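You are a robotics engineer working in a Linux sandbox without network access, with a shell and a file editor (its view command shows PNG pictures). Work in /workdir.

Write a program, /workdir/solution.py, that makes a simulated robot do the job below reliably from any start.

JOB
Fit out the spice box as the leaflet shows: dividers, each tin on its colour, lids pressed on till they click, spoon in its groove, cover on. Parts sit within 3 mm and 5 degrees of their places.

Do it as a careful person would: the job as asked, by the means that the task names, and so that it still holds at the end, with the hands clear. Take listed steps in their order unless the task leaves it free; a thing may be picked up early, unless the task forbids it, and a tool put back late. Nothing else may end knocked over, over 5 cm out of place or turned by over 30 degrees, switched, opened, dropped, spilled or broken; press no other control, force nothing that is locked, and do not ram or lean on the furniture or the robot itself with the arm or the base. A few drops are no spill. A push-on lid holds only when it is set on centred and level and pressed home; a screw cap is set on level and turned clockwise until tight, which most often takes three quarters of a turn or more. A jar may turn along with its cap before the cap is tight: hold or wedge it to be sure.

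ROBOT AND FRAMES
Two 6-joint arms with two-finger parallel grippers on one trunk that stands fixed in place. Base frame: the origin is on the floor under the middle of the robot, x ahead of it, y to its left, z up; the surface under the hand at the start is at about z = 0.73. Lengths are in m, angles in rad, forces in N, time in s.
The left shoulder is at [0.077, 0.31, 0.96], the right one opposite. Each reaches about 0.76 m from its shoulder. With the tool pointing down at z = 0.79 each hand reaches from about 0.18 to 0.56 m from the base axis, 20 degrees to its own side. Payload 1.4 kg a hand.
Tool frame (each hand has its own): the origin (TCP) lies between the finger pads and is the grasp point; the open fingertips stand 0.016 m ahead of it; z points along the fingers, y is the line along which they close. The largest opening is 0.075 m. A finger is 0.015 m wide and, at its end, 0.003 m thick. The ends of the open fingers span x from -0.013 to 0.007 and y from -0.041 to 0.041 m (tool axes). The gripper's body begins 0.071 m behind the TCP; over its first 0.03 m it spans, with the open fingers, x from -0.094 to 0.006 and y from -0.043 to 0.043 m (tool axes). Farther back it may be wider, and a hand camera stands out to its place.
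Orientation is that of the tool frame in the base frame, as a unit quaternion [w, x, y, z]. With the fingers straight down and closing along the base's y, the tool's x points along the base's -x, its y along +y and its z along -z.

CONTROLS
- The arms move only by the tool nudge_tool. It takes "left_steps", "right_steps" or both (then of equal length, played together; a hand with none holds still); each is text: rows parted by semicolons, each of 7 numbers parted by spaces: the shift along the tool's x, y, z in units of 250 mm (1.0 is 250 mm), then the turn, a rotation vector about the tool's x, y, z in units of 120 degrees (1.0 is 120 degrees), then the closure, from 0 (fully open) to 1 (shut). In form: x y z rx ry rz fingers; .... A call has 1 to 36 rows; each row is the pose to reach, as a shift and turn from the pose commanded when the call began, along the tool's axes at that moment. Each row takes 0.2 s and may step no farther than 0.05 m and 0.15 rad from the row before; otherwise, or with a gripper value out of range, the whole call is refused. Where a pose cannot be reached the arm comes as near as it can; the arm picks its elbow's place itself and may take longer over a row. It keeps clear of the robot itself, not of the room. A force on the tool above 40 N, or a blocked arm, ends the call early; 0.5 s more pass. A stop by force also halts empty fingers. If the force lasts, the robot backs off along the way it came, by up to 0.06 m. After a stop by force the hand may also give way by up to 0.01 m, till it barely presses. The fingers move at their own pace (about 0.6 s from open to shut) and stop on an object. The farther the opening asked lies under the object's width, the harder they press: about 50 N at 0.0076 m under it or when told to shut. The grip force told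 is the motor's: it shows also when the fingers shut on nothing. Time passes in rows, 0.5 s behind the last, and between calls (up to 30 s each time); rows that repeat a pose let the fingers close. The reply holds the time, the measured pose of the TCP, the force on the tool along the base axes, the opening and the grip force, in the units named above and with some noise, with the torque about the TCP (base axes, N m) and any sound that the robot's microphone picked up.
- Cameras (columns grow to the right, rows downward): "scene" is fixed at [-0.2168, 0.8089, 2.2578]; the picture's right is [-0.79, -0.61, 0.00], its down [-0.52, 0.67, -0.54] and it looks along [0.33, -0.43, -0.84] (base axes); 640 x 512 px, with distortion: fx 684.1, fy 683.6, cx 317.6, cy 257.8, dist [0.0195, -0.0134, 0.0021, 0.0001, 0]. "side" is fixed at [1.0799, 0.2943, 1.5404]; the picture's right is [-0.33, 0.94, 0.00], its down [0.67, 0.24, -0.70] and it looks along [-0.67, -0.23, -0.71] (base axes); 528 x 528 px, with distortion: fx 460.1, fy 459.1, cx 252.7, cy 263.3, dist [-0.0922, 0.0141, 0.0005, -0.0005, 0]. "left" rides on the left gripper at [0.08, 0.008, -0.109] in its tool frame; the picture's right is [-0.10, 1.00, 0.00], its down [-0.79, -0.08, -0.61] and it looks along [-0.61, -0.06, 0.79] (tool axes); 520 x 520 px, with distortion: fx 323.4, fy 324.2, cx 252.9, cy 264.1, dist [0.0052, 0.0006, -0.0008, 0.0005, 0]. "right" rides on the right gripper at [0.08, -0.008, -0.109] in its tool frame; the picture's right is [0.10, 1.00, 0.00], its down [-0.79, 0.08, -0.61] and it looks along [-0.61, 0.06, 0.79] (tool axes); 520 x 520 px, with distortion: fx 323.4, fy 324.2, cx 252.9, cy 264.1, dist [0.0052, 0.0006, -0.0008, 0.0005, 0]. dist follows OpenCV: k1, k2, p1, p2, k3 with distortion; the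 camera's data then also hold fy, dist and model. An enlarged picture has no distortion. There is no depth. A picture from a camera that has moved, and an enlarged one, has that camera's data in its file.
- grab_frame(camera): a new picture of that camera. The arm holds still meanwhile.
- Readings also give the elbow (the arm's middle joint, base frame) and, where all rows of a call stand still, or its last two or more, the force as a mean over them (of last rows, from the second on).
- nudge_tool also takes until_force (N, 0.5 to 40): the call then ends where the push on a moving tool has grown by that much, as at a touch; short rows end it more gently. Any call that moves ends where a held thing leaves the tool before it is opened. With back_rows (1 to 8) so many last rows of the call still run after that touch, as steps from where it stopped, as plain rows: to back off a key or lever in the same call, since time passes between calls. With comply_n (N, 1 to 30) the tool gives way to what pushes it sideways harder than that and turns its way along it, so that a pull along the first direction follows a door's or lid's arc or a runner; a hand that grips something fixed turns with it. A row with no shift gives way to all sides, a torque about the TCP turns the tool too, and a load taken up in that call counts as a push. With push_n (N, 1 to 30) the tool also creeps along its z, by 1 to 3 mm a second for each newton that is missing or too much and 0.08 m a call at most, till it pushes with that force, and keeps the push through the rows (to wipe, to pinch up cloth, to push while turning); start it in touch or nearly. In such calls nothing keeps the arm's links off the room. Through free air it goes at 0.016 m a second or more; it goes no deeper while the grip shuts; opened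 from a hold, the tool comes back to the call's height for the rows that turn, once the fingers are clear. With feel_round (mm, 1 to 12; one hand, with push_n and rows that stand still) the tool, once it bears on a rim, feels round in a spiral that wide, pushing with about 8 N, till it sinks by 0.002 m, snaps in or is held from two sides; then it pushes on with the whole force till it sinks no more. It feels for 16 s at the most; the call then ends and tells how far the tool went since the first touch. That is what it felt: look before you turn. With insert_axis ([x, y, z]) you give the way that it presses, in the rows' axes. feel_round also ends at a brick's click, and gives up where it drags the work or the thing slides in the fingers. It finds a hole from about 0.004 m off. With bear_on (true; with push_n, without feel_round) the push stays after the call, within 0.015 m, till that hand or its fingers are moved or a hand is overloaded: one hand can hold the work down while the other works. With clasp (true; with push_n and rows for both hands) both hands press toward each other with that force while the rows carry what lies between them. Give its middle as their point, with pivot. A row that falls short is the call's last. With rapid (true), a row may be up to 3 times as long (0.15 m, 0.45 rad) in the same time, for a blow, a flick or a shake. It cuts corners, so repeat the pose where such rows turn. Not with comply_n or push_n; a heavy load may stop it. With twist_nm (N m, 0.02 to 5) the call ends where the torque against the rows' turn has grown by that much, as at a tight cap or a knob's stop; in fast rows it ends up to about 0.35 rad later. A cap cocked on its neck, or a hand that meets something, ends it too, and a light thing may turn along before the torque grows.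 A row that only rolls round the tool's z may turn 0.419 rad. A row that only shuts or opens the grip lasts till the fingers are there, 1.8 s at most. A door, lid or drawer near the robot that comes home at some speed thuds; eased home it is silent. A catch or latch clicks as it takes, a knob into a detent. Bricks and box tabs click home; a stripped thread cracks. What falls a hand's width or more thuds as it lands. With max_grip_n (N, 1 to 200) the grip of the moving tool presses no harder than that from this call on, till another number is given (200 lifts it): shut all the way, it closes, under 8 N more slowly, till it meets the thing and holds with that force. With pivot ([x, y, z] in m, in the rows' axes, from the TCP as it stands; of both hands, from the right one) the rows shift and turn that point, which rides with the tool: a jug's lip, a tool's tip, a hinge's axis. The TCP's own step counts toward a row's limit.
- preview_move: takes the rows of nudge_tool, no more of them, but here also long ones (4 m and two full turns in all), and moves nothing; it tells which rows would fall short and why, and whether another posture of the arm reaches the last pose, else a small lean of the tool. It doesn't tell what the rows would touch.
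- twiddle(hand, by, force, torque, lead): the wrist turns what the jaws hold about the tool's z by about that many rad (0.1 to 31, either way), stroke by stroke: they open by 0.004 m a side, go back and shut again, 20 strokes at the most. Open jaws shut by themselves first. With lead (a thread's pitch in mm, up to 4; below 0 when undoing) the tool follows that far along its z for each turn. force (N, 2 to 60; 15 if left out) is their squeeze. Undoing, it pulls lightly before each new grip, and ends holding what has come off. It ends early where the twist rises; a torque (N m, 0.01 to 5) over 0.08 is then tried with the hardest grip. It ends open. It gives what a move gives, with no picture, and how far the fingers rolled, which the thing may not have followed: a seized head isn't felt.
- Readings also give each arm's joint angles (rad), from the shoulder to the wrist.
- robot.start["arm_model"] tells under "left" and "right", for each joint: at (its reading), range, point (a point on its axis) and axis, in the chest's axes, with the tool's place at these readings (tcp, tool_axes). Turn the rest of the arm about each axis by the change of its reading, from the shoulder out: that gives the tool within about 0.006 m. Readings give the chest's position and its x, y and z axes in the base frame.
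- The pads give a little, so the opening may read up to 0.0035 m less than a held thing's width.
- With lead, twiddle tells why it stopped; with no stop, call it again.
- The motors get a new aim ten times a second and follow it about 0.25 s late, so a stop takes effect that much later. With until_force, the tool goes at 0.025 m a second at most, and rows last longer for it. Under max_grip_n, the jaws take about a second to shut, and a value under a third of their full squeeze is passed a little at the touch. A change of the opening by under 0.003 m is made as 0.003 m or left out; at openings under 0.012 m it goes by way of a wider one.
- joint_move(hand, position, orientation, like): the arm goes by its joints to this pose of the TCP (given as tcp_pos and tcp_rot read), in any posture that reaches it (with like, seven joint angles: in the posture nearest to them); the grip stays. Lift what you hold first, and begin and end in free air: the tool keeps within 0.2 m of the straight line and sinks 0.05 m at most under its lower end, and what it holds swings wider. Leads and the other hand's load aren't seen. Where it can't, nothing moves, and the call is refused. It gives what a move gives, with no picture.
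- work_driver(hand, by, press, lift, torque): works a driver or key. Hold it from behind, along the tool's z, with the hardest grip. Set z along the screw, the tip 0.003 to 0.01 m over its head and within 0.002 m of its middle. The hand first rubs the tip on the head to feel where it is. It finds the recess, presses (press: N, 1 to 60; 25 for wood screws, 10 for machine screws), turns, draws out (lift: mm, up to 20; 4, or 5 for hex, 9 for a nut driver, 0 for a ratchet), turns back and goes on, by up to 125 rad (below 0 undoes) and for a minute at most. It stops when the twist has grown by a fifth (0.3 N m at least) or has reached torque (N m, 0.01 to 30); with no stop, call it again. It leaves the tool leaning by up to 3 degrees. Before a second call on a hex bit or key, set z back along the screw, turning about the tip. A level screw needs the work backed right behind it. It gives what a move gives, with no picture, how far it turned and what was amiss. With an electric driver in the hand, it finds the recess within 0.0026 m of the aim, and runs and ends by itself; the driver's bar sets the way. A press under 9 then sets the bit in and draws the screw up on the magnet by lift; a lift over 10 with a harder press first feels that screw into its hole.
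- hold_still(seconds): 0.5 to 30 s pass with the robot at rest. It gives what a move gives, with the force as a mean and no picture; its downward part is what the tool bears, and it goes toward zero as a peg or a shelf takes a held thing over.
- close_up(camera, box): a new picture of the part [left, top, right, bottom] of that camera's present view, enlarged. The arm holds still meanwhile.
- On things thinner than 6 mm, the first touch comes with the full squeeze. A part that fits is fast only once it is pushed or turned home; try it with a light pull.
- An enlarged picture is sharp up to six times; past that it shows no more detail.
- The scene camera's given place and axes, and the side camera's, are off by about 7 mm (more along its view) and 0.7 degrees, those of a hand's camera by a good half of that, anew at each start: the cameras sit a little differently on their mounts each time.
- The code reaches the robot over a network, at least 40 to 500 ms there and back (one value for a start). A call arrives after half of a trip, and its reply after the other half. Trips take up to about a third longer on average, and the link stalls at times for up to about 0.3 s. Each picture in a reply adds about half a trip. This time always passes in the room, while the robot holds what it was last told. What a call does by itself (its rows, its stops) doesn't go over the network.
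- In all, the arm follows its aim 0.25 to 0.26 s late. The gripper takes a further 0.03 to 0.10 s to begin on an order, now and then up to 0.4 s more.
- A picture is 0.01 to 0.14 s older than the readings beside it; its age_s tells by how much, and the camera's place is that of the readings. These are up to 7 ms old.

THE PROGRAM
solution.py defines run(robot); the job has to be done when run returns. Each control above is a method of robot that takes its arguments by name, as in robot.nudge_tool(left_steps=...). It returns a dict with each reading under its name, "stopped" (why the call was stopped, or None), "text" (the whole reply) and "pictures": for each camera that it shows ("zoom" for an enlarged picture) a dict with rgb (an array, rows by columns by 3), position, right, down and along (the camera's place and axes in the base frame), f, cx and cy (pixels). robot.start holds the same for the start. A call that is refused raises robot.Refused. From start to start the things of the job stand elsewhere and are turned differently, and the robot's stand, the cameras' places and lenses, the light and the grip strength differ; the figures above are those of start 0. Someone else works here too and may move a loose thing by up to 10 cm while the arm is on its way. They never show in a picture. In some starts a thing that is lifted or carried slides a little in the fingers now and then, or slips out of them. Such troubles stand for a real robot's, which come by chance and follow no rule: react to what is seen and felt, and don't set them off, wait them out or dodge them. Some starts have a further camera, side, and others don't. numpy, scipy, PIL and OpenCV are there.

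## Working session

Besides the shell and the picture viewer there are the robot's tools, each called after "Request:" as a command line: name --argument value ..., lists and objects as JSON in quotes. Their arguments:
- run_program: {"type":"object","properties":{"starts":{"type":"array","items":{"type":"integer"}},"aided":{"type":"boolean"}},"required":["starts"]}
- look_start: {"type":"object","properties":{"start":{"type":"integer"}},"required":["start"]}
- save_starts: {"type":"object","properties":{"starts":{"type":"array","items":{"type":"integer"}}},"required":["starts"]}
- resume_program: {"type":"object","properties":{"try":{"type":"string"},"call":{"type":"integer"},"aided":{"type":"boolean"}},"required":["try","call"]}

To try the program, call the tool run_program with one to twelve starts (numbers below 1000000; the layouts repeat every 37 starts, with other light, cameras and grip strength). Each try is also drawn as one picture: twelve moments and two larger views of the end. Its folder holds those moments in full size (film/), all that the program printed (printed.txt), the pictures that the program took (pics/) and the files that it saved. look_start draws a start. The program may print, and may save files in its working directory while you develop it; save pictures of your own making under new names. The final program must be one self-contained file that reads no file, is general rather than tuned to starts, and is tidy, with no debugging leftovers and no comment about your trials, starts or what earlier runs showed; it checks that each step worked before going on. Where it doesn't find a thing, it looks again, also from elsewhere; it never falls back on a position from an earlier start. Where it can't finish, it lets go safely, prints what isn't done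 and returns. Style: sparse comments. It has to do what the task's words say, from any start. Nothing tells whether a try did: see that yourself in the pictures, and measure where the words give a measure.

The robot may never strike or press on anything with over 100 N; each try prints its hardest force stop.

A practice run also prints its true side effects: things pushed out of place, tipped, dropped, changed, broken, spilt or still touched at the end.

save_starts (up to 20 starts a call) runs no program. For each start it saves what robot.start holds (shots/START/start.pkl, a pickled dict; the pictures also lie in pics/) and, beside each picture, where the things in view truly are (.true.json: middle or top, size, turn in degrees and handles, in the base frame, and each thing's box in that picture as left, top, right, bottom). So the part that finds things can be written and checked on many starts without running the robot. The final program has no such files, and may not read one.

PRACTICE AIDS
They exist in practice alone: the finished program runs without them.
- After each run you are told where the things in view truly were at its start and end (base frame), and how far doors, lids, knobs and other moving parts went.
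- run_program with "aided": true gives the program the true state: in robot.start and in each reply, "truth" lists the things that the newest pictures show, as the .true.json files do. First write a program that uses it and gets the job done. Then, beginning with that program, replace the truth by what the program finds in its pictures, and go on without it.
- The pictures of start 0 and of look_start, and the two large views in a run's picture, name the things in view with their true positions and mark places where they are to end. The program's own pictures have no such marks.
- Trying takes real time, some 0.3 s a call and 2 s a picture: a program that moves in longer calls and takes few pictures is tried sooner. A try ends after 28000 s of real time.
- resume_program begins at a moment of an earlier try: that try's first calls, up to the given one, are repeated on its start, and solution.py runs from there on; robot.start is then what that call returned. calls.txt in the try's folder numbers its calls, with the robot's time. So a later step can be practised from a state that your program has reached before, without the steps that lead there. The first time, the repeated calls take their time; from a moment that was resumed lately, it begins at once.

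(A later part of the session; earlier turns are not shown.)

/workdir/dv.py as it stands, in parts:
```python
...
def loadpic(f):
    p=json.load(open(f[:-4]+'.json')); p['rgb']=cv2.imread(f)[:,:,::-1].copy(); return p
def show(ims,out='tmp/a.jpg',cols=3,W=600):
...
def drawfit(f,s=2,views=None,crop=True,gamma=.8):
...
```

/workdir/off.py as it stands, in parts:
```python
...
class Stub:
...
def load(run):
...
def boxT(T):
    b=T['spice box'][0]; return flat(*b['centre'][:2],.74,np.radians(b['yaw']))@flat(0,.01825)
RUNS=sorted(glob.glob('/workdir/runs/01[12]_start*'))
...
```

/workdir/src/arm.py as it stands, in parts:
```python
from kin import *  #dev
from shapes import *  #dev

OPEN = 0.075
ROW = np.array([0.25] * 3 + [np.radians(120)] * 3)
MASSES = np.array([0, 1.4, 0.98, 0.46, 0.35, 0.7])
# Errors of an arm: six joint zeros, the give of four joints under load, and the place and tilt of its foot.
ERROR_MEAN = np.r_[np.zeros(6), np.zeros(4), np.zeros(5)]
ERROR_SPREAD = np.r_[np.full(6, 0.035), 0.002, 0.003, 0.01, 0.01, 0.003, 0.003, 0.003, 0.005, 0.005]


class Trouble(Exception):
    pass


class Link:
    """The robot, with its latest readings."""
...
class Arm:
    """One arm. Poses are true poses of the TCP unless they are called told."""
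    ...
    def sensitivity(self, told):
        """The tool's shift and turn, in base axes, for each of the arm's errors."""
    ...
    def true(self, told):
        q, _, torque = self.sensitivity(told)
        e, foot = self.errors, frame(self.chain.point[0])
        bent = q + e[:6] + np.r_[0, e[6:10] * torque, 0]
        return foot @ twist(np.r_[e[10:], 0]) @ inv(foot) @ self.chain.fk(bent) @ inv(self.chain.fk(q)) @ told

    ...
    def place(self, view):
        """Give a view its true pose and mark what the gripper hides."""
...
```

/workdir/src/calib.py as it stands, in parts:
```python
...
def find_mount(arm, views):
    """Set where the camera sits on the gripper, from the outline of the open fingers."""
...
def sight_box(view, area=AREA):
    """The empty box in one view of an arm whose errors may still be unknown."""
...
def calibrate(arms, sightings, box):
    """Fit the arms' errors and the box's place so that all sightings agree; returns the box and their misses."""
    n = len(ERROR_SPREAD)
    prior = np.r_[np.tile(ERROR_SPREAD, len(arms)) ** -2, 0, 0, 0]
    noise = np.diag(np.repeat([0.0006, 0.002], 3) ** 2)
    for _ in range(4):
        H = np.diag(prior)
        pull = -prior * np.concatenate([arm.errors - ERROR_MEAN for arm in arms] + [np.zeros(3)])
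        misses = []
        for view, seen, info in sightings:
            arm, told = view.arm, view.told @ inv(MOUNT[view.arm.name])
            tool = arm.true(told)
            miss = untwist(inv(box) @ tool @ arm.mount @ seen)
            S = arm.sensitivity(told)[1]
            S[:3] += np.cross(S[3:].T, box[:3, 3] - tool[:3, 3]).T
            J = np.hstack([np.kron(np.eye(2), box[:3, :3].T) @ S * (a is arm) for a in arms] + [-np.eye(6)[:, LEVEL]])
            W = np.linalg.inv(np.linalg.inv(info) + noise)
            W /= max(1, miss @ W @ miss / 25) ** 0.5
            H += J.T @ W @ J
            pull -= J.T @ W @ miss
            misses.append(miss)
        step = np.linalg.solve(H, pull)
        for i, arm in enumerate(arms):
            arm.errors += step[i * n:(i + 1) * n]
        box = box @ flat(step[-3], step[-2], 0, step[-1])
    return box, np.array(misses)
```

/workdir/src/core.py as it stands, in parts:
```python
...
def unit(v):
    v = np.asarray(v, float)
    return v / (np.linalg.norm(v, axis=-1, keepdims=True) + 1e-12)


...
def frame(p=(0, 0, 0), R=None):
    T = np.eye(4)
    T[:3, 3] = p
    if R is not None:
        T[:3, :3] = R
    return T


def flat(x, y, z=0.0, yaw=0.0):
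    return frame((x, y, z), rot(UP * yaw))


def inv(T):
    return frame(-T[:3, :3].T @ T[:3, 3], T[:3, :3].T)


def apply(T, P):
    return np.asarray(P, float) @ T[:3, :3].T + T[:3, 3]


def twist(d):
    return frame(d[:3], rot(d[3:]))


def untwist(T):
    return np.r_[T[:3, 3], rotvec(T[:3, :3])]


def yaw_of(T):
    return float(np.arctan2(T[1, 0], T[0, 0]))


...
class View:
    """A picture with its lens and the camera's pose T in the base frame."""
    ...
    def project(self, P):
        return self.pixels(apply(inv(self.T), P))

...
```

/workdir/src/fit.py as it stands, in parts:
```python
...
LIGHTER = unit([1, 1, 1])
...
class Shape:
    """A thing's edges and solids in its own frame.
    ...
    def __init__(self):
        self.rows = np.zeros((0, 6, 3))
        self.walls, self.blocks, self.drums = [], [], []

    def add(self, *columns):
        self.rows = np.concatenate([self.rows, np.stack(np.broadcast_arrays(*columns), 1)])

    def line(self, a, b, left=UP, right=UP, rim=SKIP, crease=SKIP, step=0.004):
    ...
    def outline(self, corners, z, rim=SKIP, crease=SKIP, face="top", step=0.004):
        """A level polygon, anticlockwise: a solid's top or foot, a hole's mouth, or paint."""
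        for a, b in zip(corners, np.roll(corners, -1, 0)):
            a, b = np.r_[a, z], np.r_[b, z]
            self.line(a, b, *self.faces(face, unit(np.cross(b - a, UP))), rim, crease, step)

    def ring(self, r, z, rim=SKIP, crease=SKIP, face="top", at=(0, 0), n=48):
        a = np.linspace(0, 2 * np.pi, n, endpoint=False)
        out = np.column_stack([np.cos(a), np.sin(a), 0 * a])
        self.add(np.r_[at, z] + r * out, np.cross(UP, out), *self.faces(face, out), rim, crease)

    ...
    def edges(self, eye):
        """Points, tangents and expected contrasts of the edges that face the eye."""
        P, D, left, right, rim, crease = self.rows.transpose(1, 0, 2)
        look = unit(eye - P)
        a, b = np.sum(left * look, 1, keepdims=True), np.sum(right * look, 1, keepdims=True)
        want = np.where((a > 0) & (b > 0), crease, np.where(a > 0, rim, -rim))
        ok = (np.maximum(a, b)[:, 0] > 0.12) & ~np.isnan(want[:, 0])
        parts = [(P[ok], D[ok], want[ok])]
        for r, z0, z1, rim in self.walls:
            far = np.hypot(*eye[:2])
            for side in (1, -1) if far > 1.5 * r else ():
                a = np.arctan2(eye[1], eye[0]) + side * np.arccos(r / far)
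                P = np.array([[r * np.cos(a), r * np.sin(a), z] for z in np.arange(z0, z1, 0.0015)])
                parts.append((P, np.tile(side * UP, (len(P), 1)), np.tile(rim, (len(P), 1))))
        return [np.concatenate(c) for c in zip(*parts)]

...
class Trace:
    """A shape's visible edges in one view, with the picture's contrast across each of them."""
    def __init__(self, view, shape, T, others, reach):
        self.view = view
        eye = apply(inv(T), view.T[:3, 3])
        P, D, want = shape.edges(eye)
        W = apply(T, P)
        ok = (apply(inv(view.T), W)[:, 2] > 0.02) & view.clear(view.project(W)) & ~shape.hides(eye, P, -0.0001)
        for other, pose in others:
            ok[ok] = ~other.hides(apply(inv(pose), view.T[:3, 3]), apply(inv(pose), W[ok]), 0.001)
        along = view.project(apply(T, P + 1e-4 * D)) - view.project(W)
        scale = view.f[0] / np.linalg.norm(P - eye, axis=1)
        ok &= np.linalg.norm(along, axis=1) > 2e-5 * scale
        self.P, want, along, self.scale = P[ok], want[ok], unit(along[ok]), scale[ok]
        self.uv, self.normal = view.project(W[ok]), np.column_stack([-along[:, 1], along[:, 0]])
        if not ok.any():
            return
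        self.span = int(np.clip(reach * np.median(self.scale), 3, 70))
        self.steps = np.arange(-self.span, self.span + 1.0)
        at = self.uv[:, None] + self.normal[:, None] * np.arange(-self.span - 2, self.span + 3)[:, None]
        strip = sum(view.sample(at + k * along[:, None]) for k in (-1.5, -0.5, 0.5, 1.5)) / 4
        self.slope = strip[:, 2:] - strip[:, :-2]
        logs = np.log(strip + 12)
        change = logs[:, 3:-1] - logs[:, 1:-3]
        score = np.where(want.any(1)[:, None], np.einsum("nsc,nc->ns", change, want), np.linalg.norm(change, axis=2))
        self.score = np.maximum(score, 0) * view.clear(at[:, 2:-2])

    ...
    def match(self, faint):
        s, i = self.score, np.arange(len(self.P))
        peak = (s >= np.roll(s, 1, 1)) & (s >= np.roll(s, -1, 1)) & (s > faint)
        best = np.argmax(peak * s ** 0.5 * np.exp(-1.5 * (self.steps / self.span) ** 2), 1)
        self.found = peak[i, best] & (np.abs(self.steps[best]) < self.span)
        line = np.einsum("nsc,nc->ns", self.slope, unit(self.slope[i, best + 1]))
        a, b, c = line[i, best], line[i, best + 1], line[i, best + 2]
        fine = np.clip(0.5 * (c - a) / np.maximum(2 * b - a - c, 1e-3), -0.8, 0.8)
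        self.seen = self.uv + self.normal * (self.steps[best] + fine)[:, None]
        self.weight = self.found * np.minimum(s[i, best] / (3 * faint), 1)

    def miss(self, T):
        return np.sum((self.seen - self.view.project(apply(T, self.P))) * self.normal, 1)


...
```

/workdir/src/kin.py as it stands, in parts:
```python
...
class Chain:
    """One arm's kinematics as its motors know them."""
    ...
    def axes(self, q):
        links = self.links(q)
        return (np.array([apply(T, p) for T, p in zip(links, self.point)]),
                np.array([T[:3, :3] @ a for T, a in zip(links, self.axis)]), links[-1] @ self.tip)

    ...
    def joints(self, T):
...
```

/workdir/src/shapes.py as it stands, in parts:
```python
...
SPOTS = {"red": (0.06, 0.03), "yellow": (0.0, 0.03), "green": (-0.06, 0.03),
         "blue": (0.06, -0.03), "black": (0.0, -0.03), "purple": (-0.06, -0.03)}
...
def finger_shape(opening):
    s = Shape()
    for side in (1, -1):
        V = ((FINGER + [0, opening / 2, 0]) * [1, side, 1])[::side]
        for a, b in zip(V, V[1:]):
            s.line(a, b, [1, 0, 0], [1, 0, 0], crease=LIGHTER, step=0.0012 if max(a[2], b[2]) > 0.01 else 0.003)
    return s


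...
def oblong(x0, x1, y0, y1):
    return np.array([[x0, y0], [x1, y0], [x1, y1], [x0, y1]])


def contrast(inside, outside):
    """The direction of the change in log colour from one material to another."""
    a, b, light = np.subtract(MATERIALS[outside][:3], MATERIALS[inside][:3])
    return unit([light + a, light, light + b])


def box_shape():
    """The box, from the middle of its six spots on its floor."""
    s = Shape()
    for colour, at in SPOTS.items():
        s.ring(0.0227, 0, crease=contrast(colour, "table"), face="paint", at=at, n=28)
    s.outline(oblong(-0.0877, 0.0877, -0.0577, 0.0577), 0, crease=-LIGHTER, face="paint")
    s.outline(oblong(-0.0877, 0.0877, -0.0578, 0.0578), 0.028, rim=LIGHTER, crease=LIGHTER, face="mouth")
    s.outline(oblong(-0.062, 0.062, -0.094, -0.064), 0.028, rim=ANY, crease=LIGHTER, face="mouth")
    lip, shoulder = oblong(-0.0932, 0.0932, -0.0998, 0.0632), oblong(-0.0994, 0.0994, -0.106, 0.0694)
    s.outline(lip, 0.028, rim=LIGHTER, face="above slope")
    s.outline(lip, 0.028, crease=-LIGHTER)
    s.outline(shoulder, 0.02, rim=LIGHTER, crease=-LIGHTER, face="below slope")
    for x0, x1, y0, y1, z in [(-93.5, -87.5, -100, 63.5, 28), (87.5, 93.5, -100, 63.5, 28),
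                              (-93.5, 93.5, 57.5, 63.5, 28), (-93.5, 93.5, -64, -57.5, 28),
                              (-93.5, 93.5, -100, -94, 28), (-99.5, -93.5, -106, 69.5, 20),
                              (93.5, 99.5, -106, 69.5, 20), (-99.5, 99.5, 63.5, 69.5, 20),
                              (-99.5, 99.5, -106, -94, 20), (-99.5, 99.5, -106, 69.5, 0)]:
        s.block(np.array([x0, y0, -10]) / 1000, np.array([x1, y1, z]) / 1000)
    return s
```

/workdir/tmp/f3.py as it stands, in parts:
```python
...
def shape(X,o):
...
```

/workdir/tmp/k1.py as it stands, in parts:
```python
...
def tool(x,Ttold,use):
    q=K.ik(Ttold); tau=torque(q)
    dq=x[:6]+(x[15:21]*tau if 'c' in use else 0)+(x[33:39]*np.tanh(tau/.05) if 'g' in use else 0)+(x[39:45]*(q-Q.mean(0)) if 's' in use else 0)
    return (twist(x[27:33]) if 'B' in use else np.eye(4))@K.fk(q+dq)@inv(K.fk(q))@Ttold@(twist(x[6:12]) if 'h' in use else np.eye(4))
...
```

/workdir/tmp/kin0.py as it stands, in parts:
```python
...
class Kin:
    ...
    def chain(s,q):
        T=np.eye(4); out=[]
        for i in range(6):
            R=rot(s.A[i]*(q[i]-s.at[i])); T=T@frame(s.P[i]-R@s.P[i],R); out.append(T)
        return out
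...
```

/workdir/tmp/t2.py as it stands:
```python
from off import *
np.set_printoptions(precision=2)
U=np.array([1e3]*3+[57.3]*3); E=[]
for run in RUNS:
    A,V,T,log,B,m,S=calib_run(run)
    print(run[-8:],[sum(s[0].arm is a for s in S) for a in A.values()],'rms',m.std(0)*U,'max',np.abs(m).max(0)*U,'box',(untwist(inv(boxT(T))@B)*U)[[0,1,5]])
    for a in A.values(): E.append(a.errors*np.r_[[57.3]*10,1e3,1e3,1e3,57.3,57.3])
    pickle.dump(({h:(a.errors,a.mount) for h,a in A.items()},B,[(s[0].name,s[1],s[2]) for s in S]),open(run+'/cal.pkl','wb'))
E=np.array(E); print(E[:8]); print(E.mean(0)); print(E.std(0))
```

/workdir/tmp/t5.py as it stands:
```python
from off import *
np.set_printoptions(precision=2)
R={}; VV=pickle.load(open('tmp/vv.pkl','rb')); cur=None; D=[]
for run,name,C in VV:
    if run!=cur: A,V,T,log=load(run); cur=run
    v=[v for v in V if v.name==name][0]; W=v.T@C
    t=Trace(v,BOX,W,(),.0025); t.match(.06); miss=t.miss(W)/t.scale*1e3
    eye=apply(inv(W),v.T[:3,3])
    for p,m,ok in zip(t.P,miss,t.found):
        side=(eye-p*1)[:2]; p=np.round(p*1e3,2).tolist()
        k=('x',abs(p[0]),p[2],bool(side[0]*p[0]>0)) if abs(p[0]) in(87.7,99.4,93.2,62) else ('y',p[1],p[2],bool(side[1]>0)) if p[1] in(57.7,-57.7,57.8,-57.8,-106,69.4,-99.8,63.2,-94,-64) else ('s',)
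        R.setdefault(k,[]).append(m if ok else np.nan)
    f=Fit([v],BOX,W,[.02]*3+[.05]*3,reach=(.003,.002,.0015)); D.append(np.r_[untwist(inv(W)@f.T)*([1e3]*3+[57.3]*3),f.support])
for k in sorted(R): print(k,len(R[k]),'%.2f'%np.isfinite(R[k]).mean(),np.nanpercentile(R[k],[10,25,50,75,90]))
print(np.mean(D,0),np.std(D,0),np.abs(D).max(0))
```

```bash
cd /workdir; python - <<'E'
s=open('src/fit.py').read()
s=s.replace("""        self.rows = np.zeros((0, 6, 3))
        self.walls, self.blocks, self.drums = [], [], []

    def add(self, *columns):
        self.rows = np.concatenate([self.rows, np.stack(np.broadcast_arrays(*columns), 1)])
""","""        self.rows = np.zeros((0, 7, 3))
        self.walls, self.blocks, self.drums = [], [], []
        self.trust = 1.0

    def add(self, *columns):
        self.rows = np.concatenate([self.rows, np.stack(np.broadcast_arrays(*columns, self.trust), 1)])
""")
s=s.replace("""        \"\"\"Points, tangents and expected contrasts of the edges that face the eye.\"\"\"
        P, D, left, right, rim, crease = self""","""        \"\"\"Points, tangents, expected contrasts and weights of the edges that face the eye.\"\"\"
        P, D, left, right, rim, crease, trust = self""")
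s=s.replace("parts = [(P[ok], D[ok], want[ok])]","parts = [(P[ok], D[ok], want[ok], trust[ok, 0])]")
s=s.replace("np.tile(rim, (len(P), 1))))","np.tile(rim, (len(P), 1)), np.ones(len(P))))")
s=s.replace("P, D, want = shape.edges(eye)","P, D, want, trust = shape.edges(eye)")
s=s.replace("self.P, want, along, self.scale = P[ok], want[ok], unit(along[ok]), scale[ok]","self.P, self.trust, self.scale, want, along = P[ok], trust[ok], scale[ok], want[ok], unit(along[ok])")
s=s.replace("self.weight = self.found * np.minimum","self.weight = self.found * self.trust * np.minimum")
open('src/fit.py','w').write(s)
s=open('src/shapes.py').read()
s=s.replace("""    s = Shape()
    for colour, at in SPOTS.items():""","""    s = Shape()
    s.trust = 3
    for colour, at in SPOTS.items():""")
s=s.replace("""    s.outline(oblong(-0.0877, 0.0877, -0.0577, 0.0577), 0, crease=-LIGHTER, face="paint")
""","""    s.trust = 1
    s.outline(oblong(-0.0878, 0.0878, -0.0578, 0.0578), 0, crease=-LIGHTER, face="paint")
    s.trust = 0.3
""")
s=s.replace("s.outline(lip, 0.028, crease=-LIGHTER)","s.outline(lip, 0.027, crease=-LIGHTER)").replace("oblong(-0.062, 0.062, -0.094, -0.064)","oblong(-0.0621, 0.0621, -0.0943, -0.064)")
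s=s.replace("""    s.outline(lip, 0.028, rim=LIGHTER, face="above slope")
    s.outline(lip, 0.027, crease=-LIGHTER)
""","""    s.outline(lip, 0.027, crease=-LIGHTER)
    s.trust = 0.6
    s.outline(lip, 0.0278, rim=LIGHTER, face="above slope")
""")
s=s.replace("(-93.5, -87.5, -100, 63.5, 28), (87.5, 93.5, -100, 63.5, 28),","(-93, -88, -99.5, 63, 27.5), (88, 93, -99.5, 63, 27.5),")
s=s.replace("(-93.5, 93.5, 57.5, 63.5, 28), (-93.5, 93.5, -64, -57.5, 28),","(-93, 93, 58, 63, 27.5), (-93, 93, -64, -58, 27.5),")
s=s.replace("(-93.5, 93.5, -100, -94, 28), (-99.5, -93.5, -106, 69.5, 20),","(-93, 93, -99.5, -94.5, 27.5), (-99, -93, -106, 69, 20),")
s=s.replace("(93.5, 99.5, -106, 69.5, 20), (-99.5, 99.5, 63.5, 69.5, 20),","(93, 99, -106, 69, 20), (-99, 99, 63, 69, 20),")
s=s.replace("(-99.5, 99.5, -106, -94, 20), (-99.5, 99.5, -106, 69.5, 0)]","(-99, 99, -106, -94.5, 20), (-99, 99, -106, 69, 0)]")
open('src/shapes.py','w').write(s)
E
./py tmp/t5.py | tail -1; ./py tmp/t2.py
```

```text
[ 0.04 -0.02  0.12  0.04  0.   -0.    0.87] [0.17 0.09 0.19 0.08 0.05 0.02 0.04] [0.86 0.29 0.97 0.24 0.17 0.08 0.96]
_start11 [10, 8] rms [0.8  0.84 0.85 0.15 0.37 0.57] max [2.03 2.2  2.55 0.37 1.51 2.36] box [-12.8   -1.95   1.53]
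_start31 [11, 5] rms [0.78 0.51 0.43 0.1  0.09 0.11] max [1.49 0.99 1.44 0.18 0.21 0.24] box [-7.97  9.15 -1.74]
2_start0 [11, 9] rms [0.74 0.77 0.92 0.12 0.12 0.14] max [1.74 1.64 2.92 0.21 0.36 0.23] box [ -1.74 -10.07   0.43]
2_start1 [11, 10] rms [0.57 0.65 0.54 0.13 0.12 0.13] max [1.34 1.45 1.29 0.26 0.29 0.35] box [10.51 -5.58  0.45]
_start12 [12, 9] rms [0.57 0.63 0.58 0.1  0.12 0.1 ] max [1.48 1.49 1.05 0.19 0.24 0.19] box [ 9.53  0.   -0.08]
_start13 [11, 9] rms [1.18 0.75 0.98 0.15 0.15 0.13] max [2.83 1.86 2.42 0.35 0.41 0.36] box [  9.15 -19.89   3.04]
_start18 [11, 10] rms [1.11 0.99 0.86 0.11 0.17 0.12] max [2.43 1.96 2.16 0.26 0.38 0.25] box [ 9.62 -3.93 -0.6 ]
_start20 [12, 8] rms [0.99 0.55 0.68 0.1  0.11 0.13] max [2.12 1.39 1.51 0.19 0.22 0.24] box [15.78  6.98 -1.31]
_start21 [12, 10] rms [0.63 0.57 0.66 0.15 0.12 0.11] max [1.37 1.36 1.91 0.38 0.27 0.35] box [-2.33 -1.94  0.36]
_start23 [11, 10] rms [0.72 0.44 0.54 0.13 0.13 0.16] max [1.67 0.89 1.07 0.31 0.29 0.41] box [8.36 7.08 1.09]
2_start3 [8, 10] rms [0.66 0.67 0.69 0.18 0.14 0.13] max [1.44 1.85 1.4  0.31 0.26 0.25] box [ -6.88 -15.41   0.82]
2_start8 [10, 7] rms [1.61 2.02 2.93 0.42 0.2  0.11] max [ 5.17  7.33 11.15  1.67  0.58  0.25] box [ 5.51 -7.26 -1.24]
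[[-1.3   0.05 -1.25  1.6   0.21 -1.41  0.06  0.26  0.52  0.91  0.48 -1.26 -1.84  0.43 -0.83]
 [ 1.76  0.16 -0.37 -2.37  0.83 -2.73  0.04  0.1   0.64  0.85 -0.48  1.26 -0.15 -0.1  -0.85]
 [ 1.48 -0.6   0.64 -3.73  0.24 -1.41  0.09 -0.02  0.76  0.54 -0.72 -0.64  0.23  0.17 -0.79]
 [-1.94  1.12 -0.47  1.69  0.09 -1.83  0.   -0.    0.64  0.29  0.72  0.64  0.32 -0.18 -0.19]
 [-0.46  0.08 -1.12  2.5  -0.12  1.79  0.04  0.22  0.69  1.09  0.18  1.49 -3.91  0.1  -0.63]
 [ 0.61 -0.32  0.06  0.53  0.34 -0.17  0.06  0.11  0.68  1.08 -0.18 -1.49 -0.91 -0.15 -0.52]
 [-0.2  -0.17 -0.55  2.17  0.37 -2.69  0.06  0.19  0.69  0.8  -0.27  0.35 -3.13  0.27 -1.08]
 [-0.41 -0.79  0.31  1.5  -3.02 -2.37  0.09  0.07  0.57 -0.02  0.27 -0.35 -4.38 -0.7  -0.93]]
[ 0.07  0.04 -0.66  0.6   0.26 -0.86  0.04  0.14  0.67  0.66  0.    0.   -1.74 -0.09 -0.59]
[1.32 0.52 0.65 2.23 1.38 1.92 0.03 0.1  0.16 0.37 0.53 1.32 1.61 0.28 0.32]
```

```bash
cd /workdir; cat > tmp/t6.py <<'E'
from off import *
np.set_printoptions(precision=2)
U=np.array([1e3]*3+[57.3]*3); data=[]
for run in RUNS:
    A,V,T,log=load(run); cal,B,S=pickle.load(open(run+'/cal.pkl','rb')); BT=boxT(T)
    for h,a in A.items():
        a.errors,a.mount=cal[h]; obs=[]; prev=None
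        for v in V:
            if v.arm is not a: continue
            told=v.told@inv(MOUNT[h]); q=a.chain.joints(told); dq=np.zeros(6) if prev is None else np.tanh((q-prev)/.03); prev=q
            s=[s for s in S if s[0]==v.name]
            if not s: continue
            _,C,info=s[0]; tool=a.true(told); miss=untwist(inv(BT)@tool@a.mount@C)
            q,Sx,tau=a.sensitivity(told); Sx[:3]+=np.cross(Sx[3:].T,BT[:3,3]-tool[:3,3]).T; J=np.kron(np.eye(2),BT[:3,:3].T)@Sx
            obs.append((miss-J@a.errors,J,np.linalg.inv(info),q,tau,dq))
        data.append(obs)
pickle.dump(data,open('tmp/kd.pkl','wb'))
E
./py tmp/t6.py; cat > tmp/t7.py <<'E'
from dv import *
np.set_printoptions(precision=2)
data=pickle.load(open('tmp/kd.pkl','rb')); U=np.array([1e3]*3+[57.3]*3); D=np.pi/180
Q0=np.array([0,.6,1.3,1.1,1.57,0])
F={'off':(lambda J,q,t,d:J[:,:6],2*D),'comp':(lambda J,q,t,d:J[:,6:10],np.array([.2,.3,1,1])*D),'base':(lambda J,q,t,d:J[:,10:13],.002),'tilt':(lambda J,q,t,d:J[:,13:15],.4*D),
'box':(lambda J,q,t,d:np.eye(6)[:,[0,1,5]],np.array([.0004,.0004,.3*D])),
'gain':(lambda J,q,t,d:J[:,:6]*(q-Q0),.5*D),'sign':(lambda J,q,t,d:J[:,3:5]*np.tanh(t[2:]/.05),.2*D),'lash':(lambda J,q,t,d:J[:,:6]*d,.1*D)}
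def test(keys):
    Js=[[np.hstack([F[k][0](J,q,t,d) for k in keys]) for r,J,C,q,t,d in o] for o in data]
    sd=np.concatenate([np.broadcast_to(F[k][1],F[k][0](data[0][0][1],*data[0][0][3:]).shape[1]) for k in keys]); mu=0*sd
    N=np.repeat([.0006,.002],3)**2
    for it in range(60):
        X=[];P=[];E=[];ll=0;R=[]
        for o,JJ in zip(data,Js):
            W=[np.linalg.inv(C*.5+np.diag(N)) for r,J,C,*_ in o]; x=mu.copy()
            for _ in range(2):
                w=[1/max(1,(r[0]+J@x)@w@(r[0]+J@x)/20) if _ else 1 for r,J,w in zip(o,JJ,W)]
                H=np.diag(sd**-2)+sum(k*J.T@w_@J for k,J,w_ in zip(w,JJ,W)); x=np.linalg.solve(H,mu/sd**2-sum(k*J.T@w_@r[0] for k,J,w_,r in zip(w,JJ,W,o)))
            Pc=np.linalg.inv(H); X.append(x); P.append(np.diag(Pc))
            for r,J in zip(o,JJ):
                if np.trace(r[2][:3,:3])<.0006**2: e=r[0]+J@x; E.append(e); R.append(np.minimum(e*e,N*9)+np.diag(J@Pc@J.T))
        X=np.array(X); mu=X.mean(0); sd=np.sqrt(X.var(0)+np.mean(P,0)); N=np.mean(R,0)
    print(keys,'noise',np.sqrt(N)*U); i=0
    for k in keys:
        n=F[k][0](data[0][0][1],*data[0][0][3:]).shape[1]; u=1e3 if k in('base','box') else 57.3
        print('   ',k,mu[i:i+n]*u,sd[i:i+n]*u); i+=n
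test(['off','comp','box']); test(['off','comp','base','tilt','box']); test(['off','comp','base','tilt','box','gain','sign','lash'])
E
./py tmp/t7.py
```

```text
['off', 'comp', 'box'] noise [1.04 0.99 0.83 0.43 0.3  0.13]
    off [ 0.03 -0.84 -1.41  0.39  0.41 -0.93] [0.37 0.19 0.17 2.17 1.28 1.91]
    comp [0.07 0.4  0.47 0.82] [0.01 0.06 0.16 0.37]
    box [-2.23  3.2  -2.33] [7.8  7.98 3.37]
['off', 'comp', 'base', 'tilt', 'box'] noise [1.   0.91 0.69 0.13 0.13 0.13]
    off [ 0.12  0.28 -1.15  0.75  0.28 -0.8 ] [0.4  0.08 0.18 2.16 1.33 1.88]
    comp [0.04 0.22 0.58 1.12] [0.01 0.07 0.04 0.09]
    base [ 3.94 -1.25 -2.77] [10.04  2.47  0.57]
    tilt [ 0.03 -0.83] [0.15 0.27]
    box [-0.34  0.12 -2.19] [0.58 0.37 3.07]
['off', 'comp', 'base', 'tilt', 'box', 'gain', 'sign', 'lash'] noise [0.88 0.77 0.53 0.13 0.11 0.11]
    off [ 0.04  0.01 -0.39  0.68  0.29 -0.83] [0.37 0.12 0.15 2.22 1.34 1.88]
    comp [0.07 0.09 0.32 0.44] [0.   0.06 0.03 0.07]
    base [ 3.98 -1.52 -2.35] [10.1   2.63  0.94]
    tilt [ 0.01 -0.82] [0.16 0.25]
    box [-0.33  0.14 -2.1 ] [0.56 0.37 3.09]
    gain [ 0.1   0.01  0.16  0.05 -0.02 -0.04] [0.05 0.04 0.02 0.02 0.04 0.02]
    sign [0.14 0.09] [0.01 0.02]
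    lash [-0.04 -0.06 -0.02 -0.02 -0.04 -0.02] [0.04 0.01 0.01 0.01 0.01 0.01]
```

```bash
cd /workdir; sed -i 's/^    print(keys,.noise.,np.sqrt(N)\*U); i=0/    print(keys,"noise",np.sqrt(N)*U); i=0\n    if "gain" in keys: print((X[:,[0,10,11,12,13,14]]*[57.3,1e3,1e3,1e3,57.3,57.3]).reshape(-1,12))/' tmp/t7.py; sed -i '$d' tmp/t7.py; echo "test(['off','comp','base','tilt','box','gain','sign','lash'])" >> tmp/t7.py; ./py tmp/t7.py | head -14
```

```text
['off', 'comp', 'base', 'tilt', 'box', 'gain', 'sign', 'lash'] noise [0.88 0.77 0.53 0.13 0.11 0.11]
[[  0.07   9.    -2.17  -2.46   0.27  -0.97   0.31  -6.66   0.55  -1.91   0.04  -1.  ]
 [ -0.27 -13.8   -2.46  -1.9    0.03  -1.04   0.05  11.87  -0.91  -2.43  -0.04  -0.67]
 [ -0.22  10.7    0.19  -2.87   0.02  -0.69   0.14   5.7   -2.34  -1.66  -0.11  -0.78]
 [ -0.    10.87  -2.65  -2.89   0.15  -1.17  -0.6    8.77  -4.01  -3.53  -0.32  -1.22]
 [  0.14   7.79   0.45  -2.49  -0.03  -0.5   -0.35  12.92  -1.35  -2.99  -0.06  -0.68]
 [  0.24  13.11  -1.56  -2.52   0.07  -0.71   0.37 -16.69   0.31  -1.76   0.15  -0.68]
 [  0.55 -11.41  -2.94  -1.95   0.05  -0.8   -0.12  -2.93  -1.36  -2.16   0.04  -0.49]
 [ -0.52 -10.79   5.03  -1.19   0.28  -0.73  -0.17   7.67  -0.04  -1.92   0.17  -0.56]
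 [  0.59  -1.49  -4.15  -1.78  -0.01  -0.57   0.03  -1.34   0.32  -2.06  -0.11  -1.07]
 [  0.28  11.25  -2.89  -2.97  -0.16  -0.84   0.19  -0.43  -0.19  -2.68   0.09  -0.77]
 [  0.22  18.2   -3.86  -3.     0.01  -0.97   0.46  10.06   0.36  -2.53  -0.15  -1.3 ]
 [ -0.6    2.08  -4.    -2.33  -0.08  -0.94   0.22  20.99  -6.81  -2.46  -0.15  -0.58]]
    off [ 0.04  0.01 -0.39  0.68  0.29 -0.83] [0.37 0.12 0.15 2.22 1.34 1.88]
```

```bash
cd /workdir; python - <<'E'
s=open('tmp/t7.py').read()
s=s.replace("def test(keys):","""from kin import *
K=Chain(pickle.load(open('shots/4/start.pkl','rb')),'left')
def lens(J,q,t,d):
    P,A,T=K.axes(q); out=np.array([np.cos(q[0]),-np.sin(q[0]),0])
    return J[:,10:13]@np.array([out,np.cross(UP,out),unit(P[2]-P[1]),unit(P[3]-P[2]),T[:3,2],T[:3,0],T[:3,1]]).T
F['len']=(lens,.003)
def skew(J,q,t,d):
    out=np.array([np.cos(q[0]),-np.sin(q[0]),0]); return J[:,13:15]@out[:2,None]
F['skew']=(skew,.2*D)
def test(keys):""").replace("k in('base','box')","k in('base','box','len')").replace('if "gain" in keys','if 0')
s=s[:s.rindex('test([')]+"test(['off','comp','base','tilt','box','sign','lash','len','skew'])\ntest(['off','comp','base','tilt','box','sign','lash'])\ntest(['off','comp','base','tilt','box','lash'])\n"
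open('tmp/t7.py','w').write(s)
E
./py tmp/t7.py
```

```text
['off', 'comp', 'base', 'tilt', 'box', 'sign', 'lash', 'len', 'skew'] noise [0.86 0.73 0.51 0.12 0.11 0.12]
    off [ 0.13  0.37 -0.55  0.47  0.28 -0.77] [0.38 0.13 0.12 2.23 1.33 1.88]
    comp [0.04 0.14 0.29 0.61] [0.01 0.06 0.03 0.07]
    base [ 3.21 -1.66 -0.62] [10.02  2.49  1.03]
    tilt [ 0.02 -0.83] [0.17 0.25]
    box [-0.37  0.14 -1.75] [0.56 0.37 3.34]
    sign [0.14 0.09] [0.01 0.01]
    lash [-0.03 -0.06 -0.01 -0.03 -0.03 -0.03] [0.04 0.01 0.01 0.01 0.01 0.01]
    len [-1.55  0.38  0.32  1.55  0.8  -0.02  0.23] [0.25 0.26 0.15 0.21 0.16 0.14 0.1 ]
    skew [-0.01] [0.03]
['off', 'comp', 'base', 'tilt', 'box', 'sign', 'lash'] noise [0.88 0.76 0.55 0.13 0.11 0.12]
    off [ 0.09  0.29 -0.42  0.59  0.29 -0.82] [0.38 0.12 0.15 2.21 1.34 1.88]
    comp [0.05 0.09 0.38 0.57] [0.01 0.06 0.03 0.07]
    base [ 3.66 -1.4  -1.99] [10.04  2.55  0.89]
    tilt [ 0.02 -0.82] [0.16 0.26]
    box [-0.35  0.16 -2.06] [0.58 0.38 3.18]
    sign [0.12 0.09] [0.01 0.01]
    lash [-0.03 -0.06 -0.   -0.02 -0.04 -0.03] [0.04 0.01 0.01 0.01 0.01 0.01]
['off', 'comp', 'base', 'tilt', 'box', 'lash'] noise [0.92 0.81 0.57 0.12 0.12 0.12]
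    off [ 0.11  0.26 -0.77  0.78  0.28 -0.79] [0.39 0.13 0.19 2.2  1.33 1.88]
    comp [0.05 0.13 0.54 1.  ] [0.01 0.06 0.03 0.08]
    base [ 3.74 -1.39 -2.69] [10.01  2.54  0.78]
    tilt [ 0.03 -0.83] [0.17 0.27]
    box [-0.35  0.16 -2.29] [0.57 0.38 3.05]
    lash [-0.04 -0.07 -0.03 -0.04 -0.05 -0.03] [0.04 0.01 0.01 0.01 0.01 0.01]
```

```bash
cd /workdir; python - <<'E'
s=open('src/arm.py').read()
a=s.index("ERROR_MEAN ="); b=s.index("\n\n\nclass Trouble")
s=s[:a]+"""ERROR_MEAN = np.r_[np.radians([0, 0.26, -0.77, 0.3, 0, 0, 0.05, 0.13, 0.54, 1]), 0.002, -0.001, -0.0027, 0, -0.0145]
ERROR_SPREAD = np.r_[np.radians([0.5, 0.25, 0.3, 2.5, 2, 2.5, 0.02, 0.07, 0.1, 0.2]), 0.012, 0.004, 0.002, 0.004, 0.006]"""+s[b:]
open('src/arm.py','w').write(s)
s=open('src/calib.py').read()
s=s.replace("[0.0006, 0.002]","[0.0008, 0.0021]")
open('src/calib.py','w').write(s)
E
./py tmp/t2.py | head -12
cat > tmp/s4.py <<'E'
from off import *
def views4():
    r=Stub(); r.start=pickle.load(open('shots/4/start.pkl','rb')); a=Arm(Link(r),'left')
    def mk(f):
        v=View(loadpic(f)); v.arm=a; v.opening=.075; v.name=f.split('/')[-1][:3]; a.place(v); return v
    import os
    if os.path.exists('tmp/a4.pkl'): a.errors,a.mount,B=pickle.load(open('tmp/a4.pkl','rb'))
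    else:
        V=[mk(f) for f in sorted(glob.glob('runs/007_start4/pics/*left.png'))]; find_mount(a,V[:8]); S=[]
        for v in V:
            f=sight_box(v,(.4,.56,.08,.22))
            if f: S.append((v,inv(v.T)@f.T,f.info)); B=f.T
        B,m=calibrate([a],S,flat(*B[:2,3],.74,yaw_of(B))); print(m.std(0),B); pickle.dump((a.errors,a.mount,B),open('tmp/a4.pkl','wb'))
    return {v.name:v for v in (mk(f) for f in sorted(glob.glob('runs/009_start4/pics/*.png'))[4:] if int(f.split('/')[-1][:3])<92)},B
def refine(fn,x0,views,T,sig=(.0015,.0015,.0015,.003,.003,.003),reach=(.002,.001,.0007),px=.002,faint=.05):
    """fit shape parameters, a pose and a small error for each view"""
    from scipy.optimize import least_squares
    x=np.array(x0,float); n=len(x); Ts=[T]*len(views)
    for r in reach:
        S=fn(x); obs=[]
        for v,Tv in zip(views,Ts):
            t=Trace(v,S,Tv,(),r); t.match(faint); eye=apply(inv(Tv),v.T[:3,3]); P=S.edges(eye)[0]
            sel=np.array([np.argmin(np.linalg.norm(P-p,axis=1)) for p in t.P])
            dP=[]
            for i in range(n):
                y=x.copy(); y[i]+=1e-7; Q=fn(y).edges(eye)[0]; dP.append((Q-P)[sel]/1e-7 if len(Q)==len(P) else 0*P[sel])
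            obs.append((t,np.array(dP),t.P.copy()))
        def F(y):
            R=[]
            for k,((t,dP,P0),v) in enumerate(zip(obs,views)):
                t.P=P0+np.tensordot(y[:n],dP,1); Tv=T@twist(y[n:n+6])@twist(y[n+6+6*k:n+12+6*k])
                R+=[(t.miss(Tv)/t.scale/.0003)[t.found],y[n+6+6*k:n+12+6*k]/sig]
            return np.concatenate(R+[(x+y[:n]-x0)/px,y[n:n+6]/[.03,.03,.0003,.002,.002,.1]])
        y=least_squares(F,np.zeros(n+6+6*len(views)),loss='cauchy',x_scale=1e-3).x
        x=x+y[:n]; T=T@twist(y[n:n+6]); T=flat(*T[:2,3],T[2,3]-y[n+2],yaw_of(T)); Ts=[T@frame([0,0,y[n+2]])@twist(y[n+6+6*k:n+12+6*k]) for k in range(len(views))]
    return x,T,Ts
E
cat > tmp/s5.py <<'E'
from tmp.s4 import *
V,B=views4(); np.set_printoptions(precision=2)
G=contrast('green','table')
def tin(x):
    s=Shape(); R,z0,z1,ro,ri,H=x
    s.ring(R,z0,crease=G,face='band'); s.ring(R,z1,crease=-G,face='band'); s.walls.append((R,.006,.028,G))
    s.ring(ri,H,crease=LIGHTER,rim=-LIGHTER,face='mouth'); s.ring(ro,H,rim=WARMER,crease=WARMER)
    s.drums.append((.0205,0,.04)); return s
x0=np.array([23.5,4,30,22.3,21.3,42])/1e3
vs=[V[k] for k in('076','081','090')]
T=Fit(vs,tin(x0),flat(.415,-.057,.73),[.01,.01,.001,.001,.001,.001],search=[.025,.025,0,0,0,0]).T
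x,T,Ts=refine(tin,x0,vs,T); print('tin',x*1e3,T[:3,3]); ims=[]
for v,Tv in zip(vs,Ts): ims+=drawfit(Fit([v],tin(x),Tv,[1e-5]*6,reach=(.0007,)),2)
def lid(x):
    s=Shape(); R,h,rk,H,hk=x
    s.ring(R,h,rim=WARMER,crease=WARMER); s.ring(rk,H,rim=LIGHTER,n=24); s.walls.append((rk,.017,.0225,LIGHTER)); s.ring(hk,h,rim=LIGHTER,face='foot',n=24)
    s.drums.append((.0065,.008,.023)); return s
x0=np.array([24.7,8,6.8,23.5,6])/1e3
vs=[V[k] for k in('086','080','075','089')]
T=Fit(vs,lid(x0),flat(.504,-.015,.73),[.01,.01,.001,.001,.001,.001],search=[.025,.025,0,0,0,0]).T
x,T,Ts=refine(lid,x0,vs,T); print('lid',x*1e3,T[:3,3])
for v,Tv in list(zip(vs,Ts))[:3]: ims+=drawfit(Fit([v],lid(x),Tv,[1e-5]*6,reach=(.0007,)),2 if v.f[0]>400 else 6)
show(ims,cols=3,W=500)
E
./py tmp/s5.py
```

```text
_start11 [11, 6] rms [0.94 1.01 1.11 0.18 0.09 0.18] max [3.36 2.71 4.08 0.55 0.22 0.53] box [0.95 1.62 0.1 ]
_start31 [10, 9] rms [0.78 0.78 0.79 0.11 0.08 0.12] max [1.57 2.14 2.96 0.25 0.17 0.28] box [-3.69  0.71 -0.3 ]
2_start0 [11, 9] rms [0.68 0.85 0.89 0.12 0.12 0.14] max [1.66 1.8  2.75 0.22 0.33 0.24] box [ 2.67 -6.31 -0.08]
2_start1 [11, 10] rms [0.62 0.7  0.57 0.11 0.13 0.14] max [1.43 1.25 1.04 0.24 0.28 0.32] box [ 8.48 -5.05  0.5 ]
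_start12 [12, 9] rms [0.64 0.54 0.54 0.11 0.11 0.09] max [1.23 1.32 1.04 0.2  0.23 0.18] box [ 9.26 -1.62  0.4 ]
_start13 [10, 5] rms [0.83 0.66 0.9  0.15 0.13 0.13] max [1.94 1.37 2.16 0.35 0.27 0.35] box [-4.47 -2.12  0.35]
_start18 [11, 9] rms [1.19 1.02 0.85 0.11 0.17 0.11] max [2.63 1.86 1.97 0.29 0.38 0.24] box [8.32 4.7  0.5 ]
_start20 [12, 8] rms [1.   0.6  0.67 0.1  0.12 0.12] max [2.33 1.45 1.28 0.24 0.23 0.22] box [ 6.09  5.08 -0.02]
_start21 [12, 10] rms [0.67 0.67 0.64 0.14 0.13 0.12] max [1.52 1.28 1.65 0.32 0.24 0.34] box [-3.2  -0.75  0.48]
_start23 [10, 10] rms [0.69 0.41 0.57 0.14 0.11 0.14] max [1.53 0.86 1.12 0.32 0.29 0.29] box [1.6  3.89 0.3 ]
2_start3 [10, 10] rms [0.79 0.81 0.72 0.17 0.1  0.12] max [1.7  1.98 1.3  0.31 0.24 0.23] box [ -0.17 -12.69   0.08]
2_start8 [10, 7] rms [1.57 2.1  3.34 0.5  0.24 0.11] max [ 4.71  7.92 13.44  2.06  0.87  0.21] box [-0.17 -8.72 -0.61]
[0.0008 0.0005 0.0004 0.002  0.0015 0.0022] [[ 0.1466  0.9892  0.      0.5087]
 [-0.9892  0.1466  0.      0.1409]
 [ 0.      0.      1.      0.74  ]
 [ 0.      0.      0.      1.    ]]
tin [23.76  6.33 30.34 22.45 21.26 40.91] [ 0.42 -0.06  0.73]
lid [24.59  8.49  7.16 23.12  6.  ] [ 0.51 -0.02  0.73]
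```

View /workdir/tmp/a.jpg

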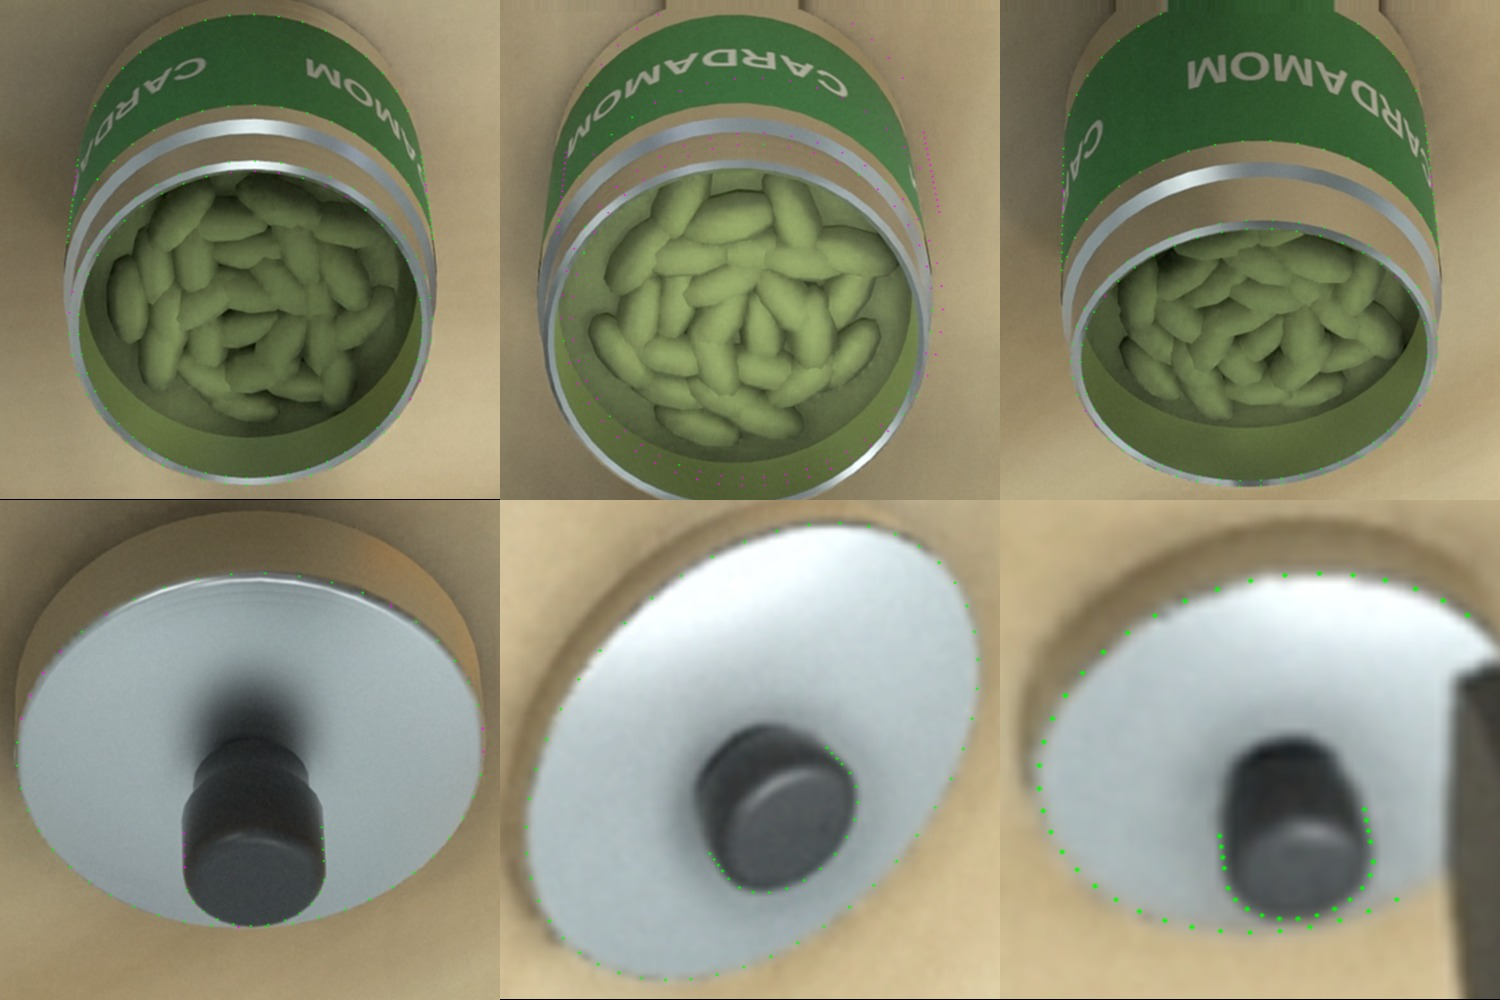

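```bash
cd /workdir; python - <<'E'
s=open('tmp/s4.py').read()
s=s.replace("x=np.array(x0,float); n=len(x); Ts=[T]*len(views)","x=np.array(x0,float); n=len(x); Ts=[Fit([v],fn(x),T,[.005,.005,.001,.002,.002,.02],search=[.004,.004,0,0,0,0]).T for v in views]")
s=s.replace("y=least_squares(F,np.zeros(n+6+6*len(views))","y=least_squares(F,np.r_[np.zeros(n+6),np.ravel([untwist(inv(T)@t) for t in Ts])]")
open('tmp/s4.py','w').write(s)
s=open('tmp/s5.py').read()
s=s.replace("R,z0,z1,ro,ri,H=x","R,z0,z1,ro,ri=x; H=.042").replace("[23.5,4,30,22.3,21.3,42]","[23.5,7,31,22.3,21.3]")
open('tmp/s5.py','w').write(s)
E
./py tmp/s5.py
cat > tmp/s6.py <<'E'
from tmp.s4 import *
V,B=views4()
def ortho(v,T,z,hx,hy,res=.0003):
    xs=np.arange(-hx,hx,res); ys=np.arange(hy,-hy,-res); P=np.dstack([*np.meshgrid(xs,ys),np.full((len(ys),len(xs)),z)])
    im=cv2.remap(v.rgb,v.project(apply(T,P)).astype(np.float32),None,cv2.INTER_CUBIC); im=(255*(im/255)**.7).astype(np.uint8)
    for x in np.arange(-.2,.2,.01):
        for y in np.arange(-.2,.2,.01): cv2.circle(im,(int((x+hx)/res),int((hy-y)/res)),3 if abs(x)<1e-6 and abs(y)<1e-6 else 1,(0,255,255),-1)
    return im
R=flat(.4+.004,.404-.0,.73,np.radians(-96.5)); S=flat(.302+.004,.193,.73,np.radians(-122.5))
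if __name__=='__main__':
  show([ortho(V['018'],R,.012,.1,.065),ortho(V['023'],R,.012,.1,.065),ortho(V['033'],R,.006,.1,.065),ortho(V['028'],R,.032,.1,.065),ortho(V['065'],S,.004,.066,.04,.0002),ortho(V['055'],S,.004,.066,.04,.0002)],cols=2,W=760)
E
./py tmp/s6.py
```

```text
tin [23.67  7.53 31.47 22.36 21.21] [ 0.42 -0.06  0.73]
lid [24.56  8.51  7.16 23.13  6.  ] [ 0.51 -0.02  0.73]
```

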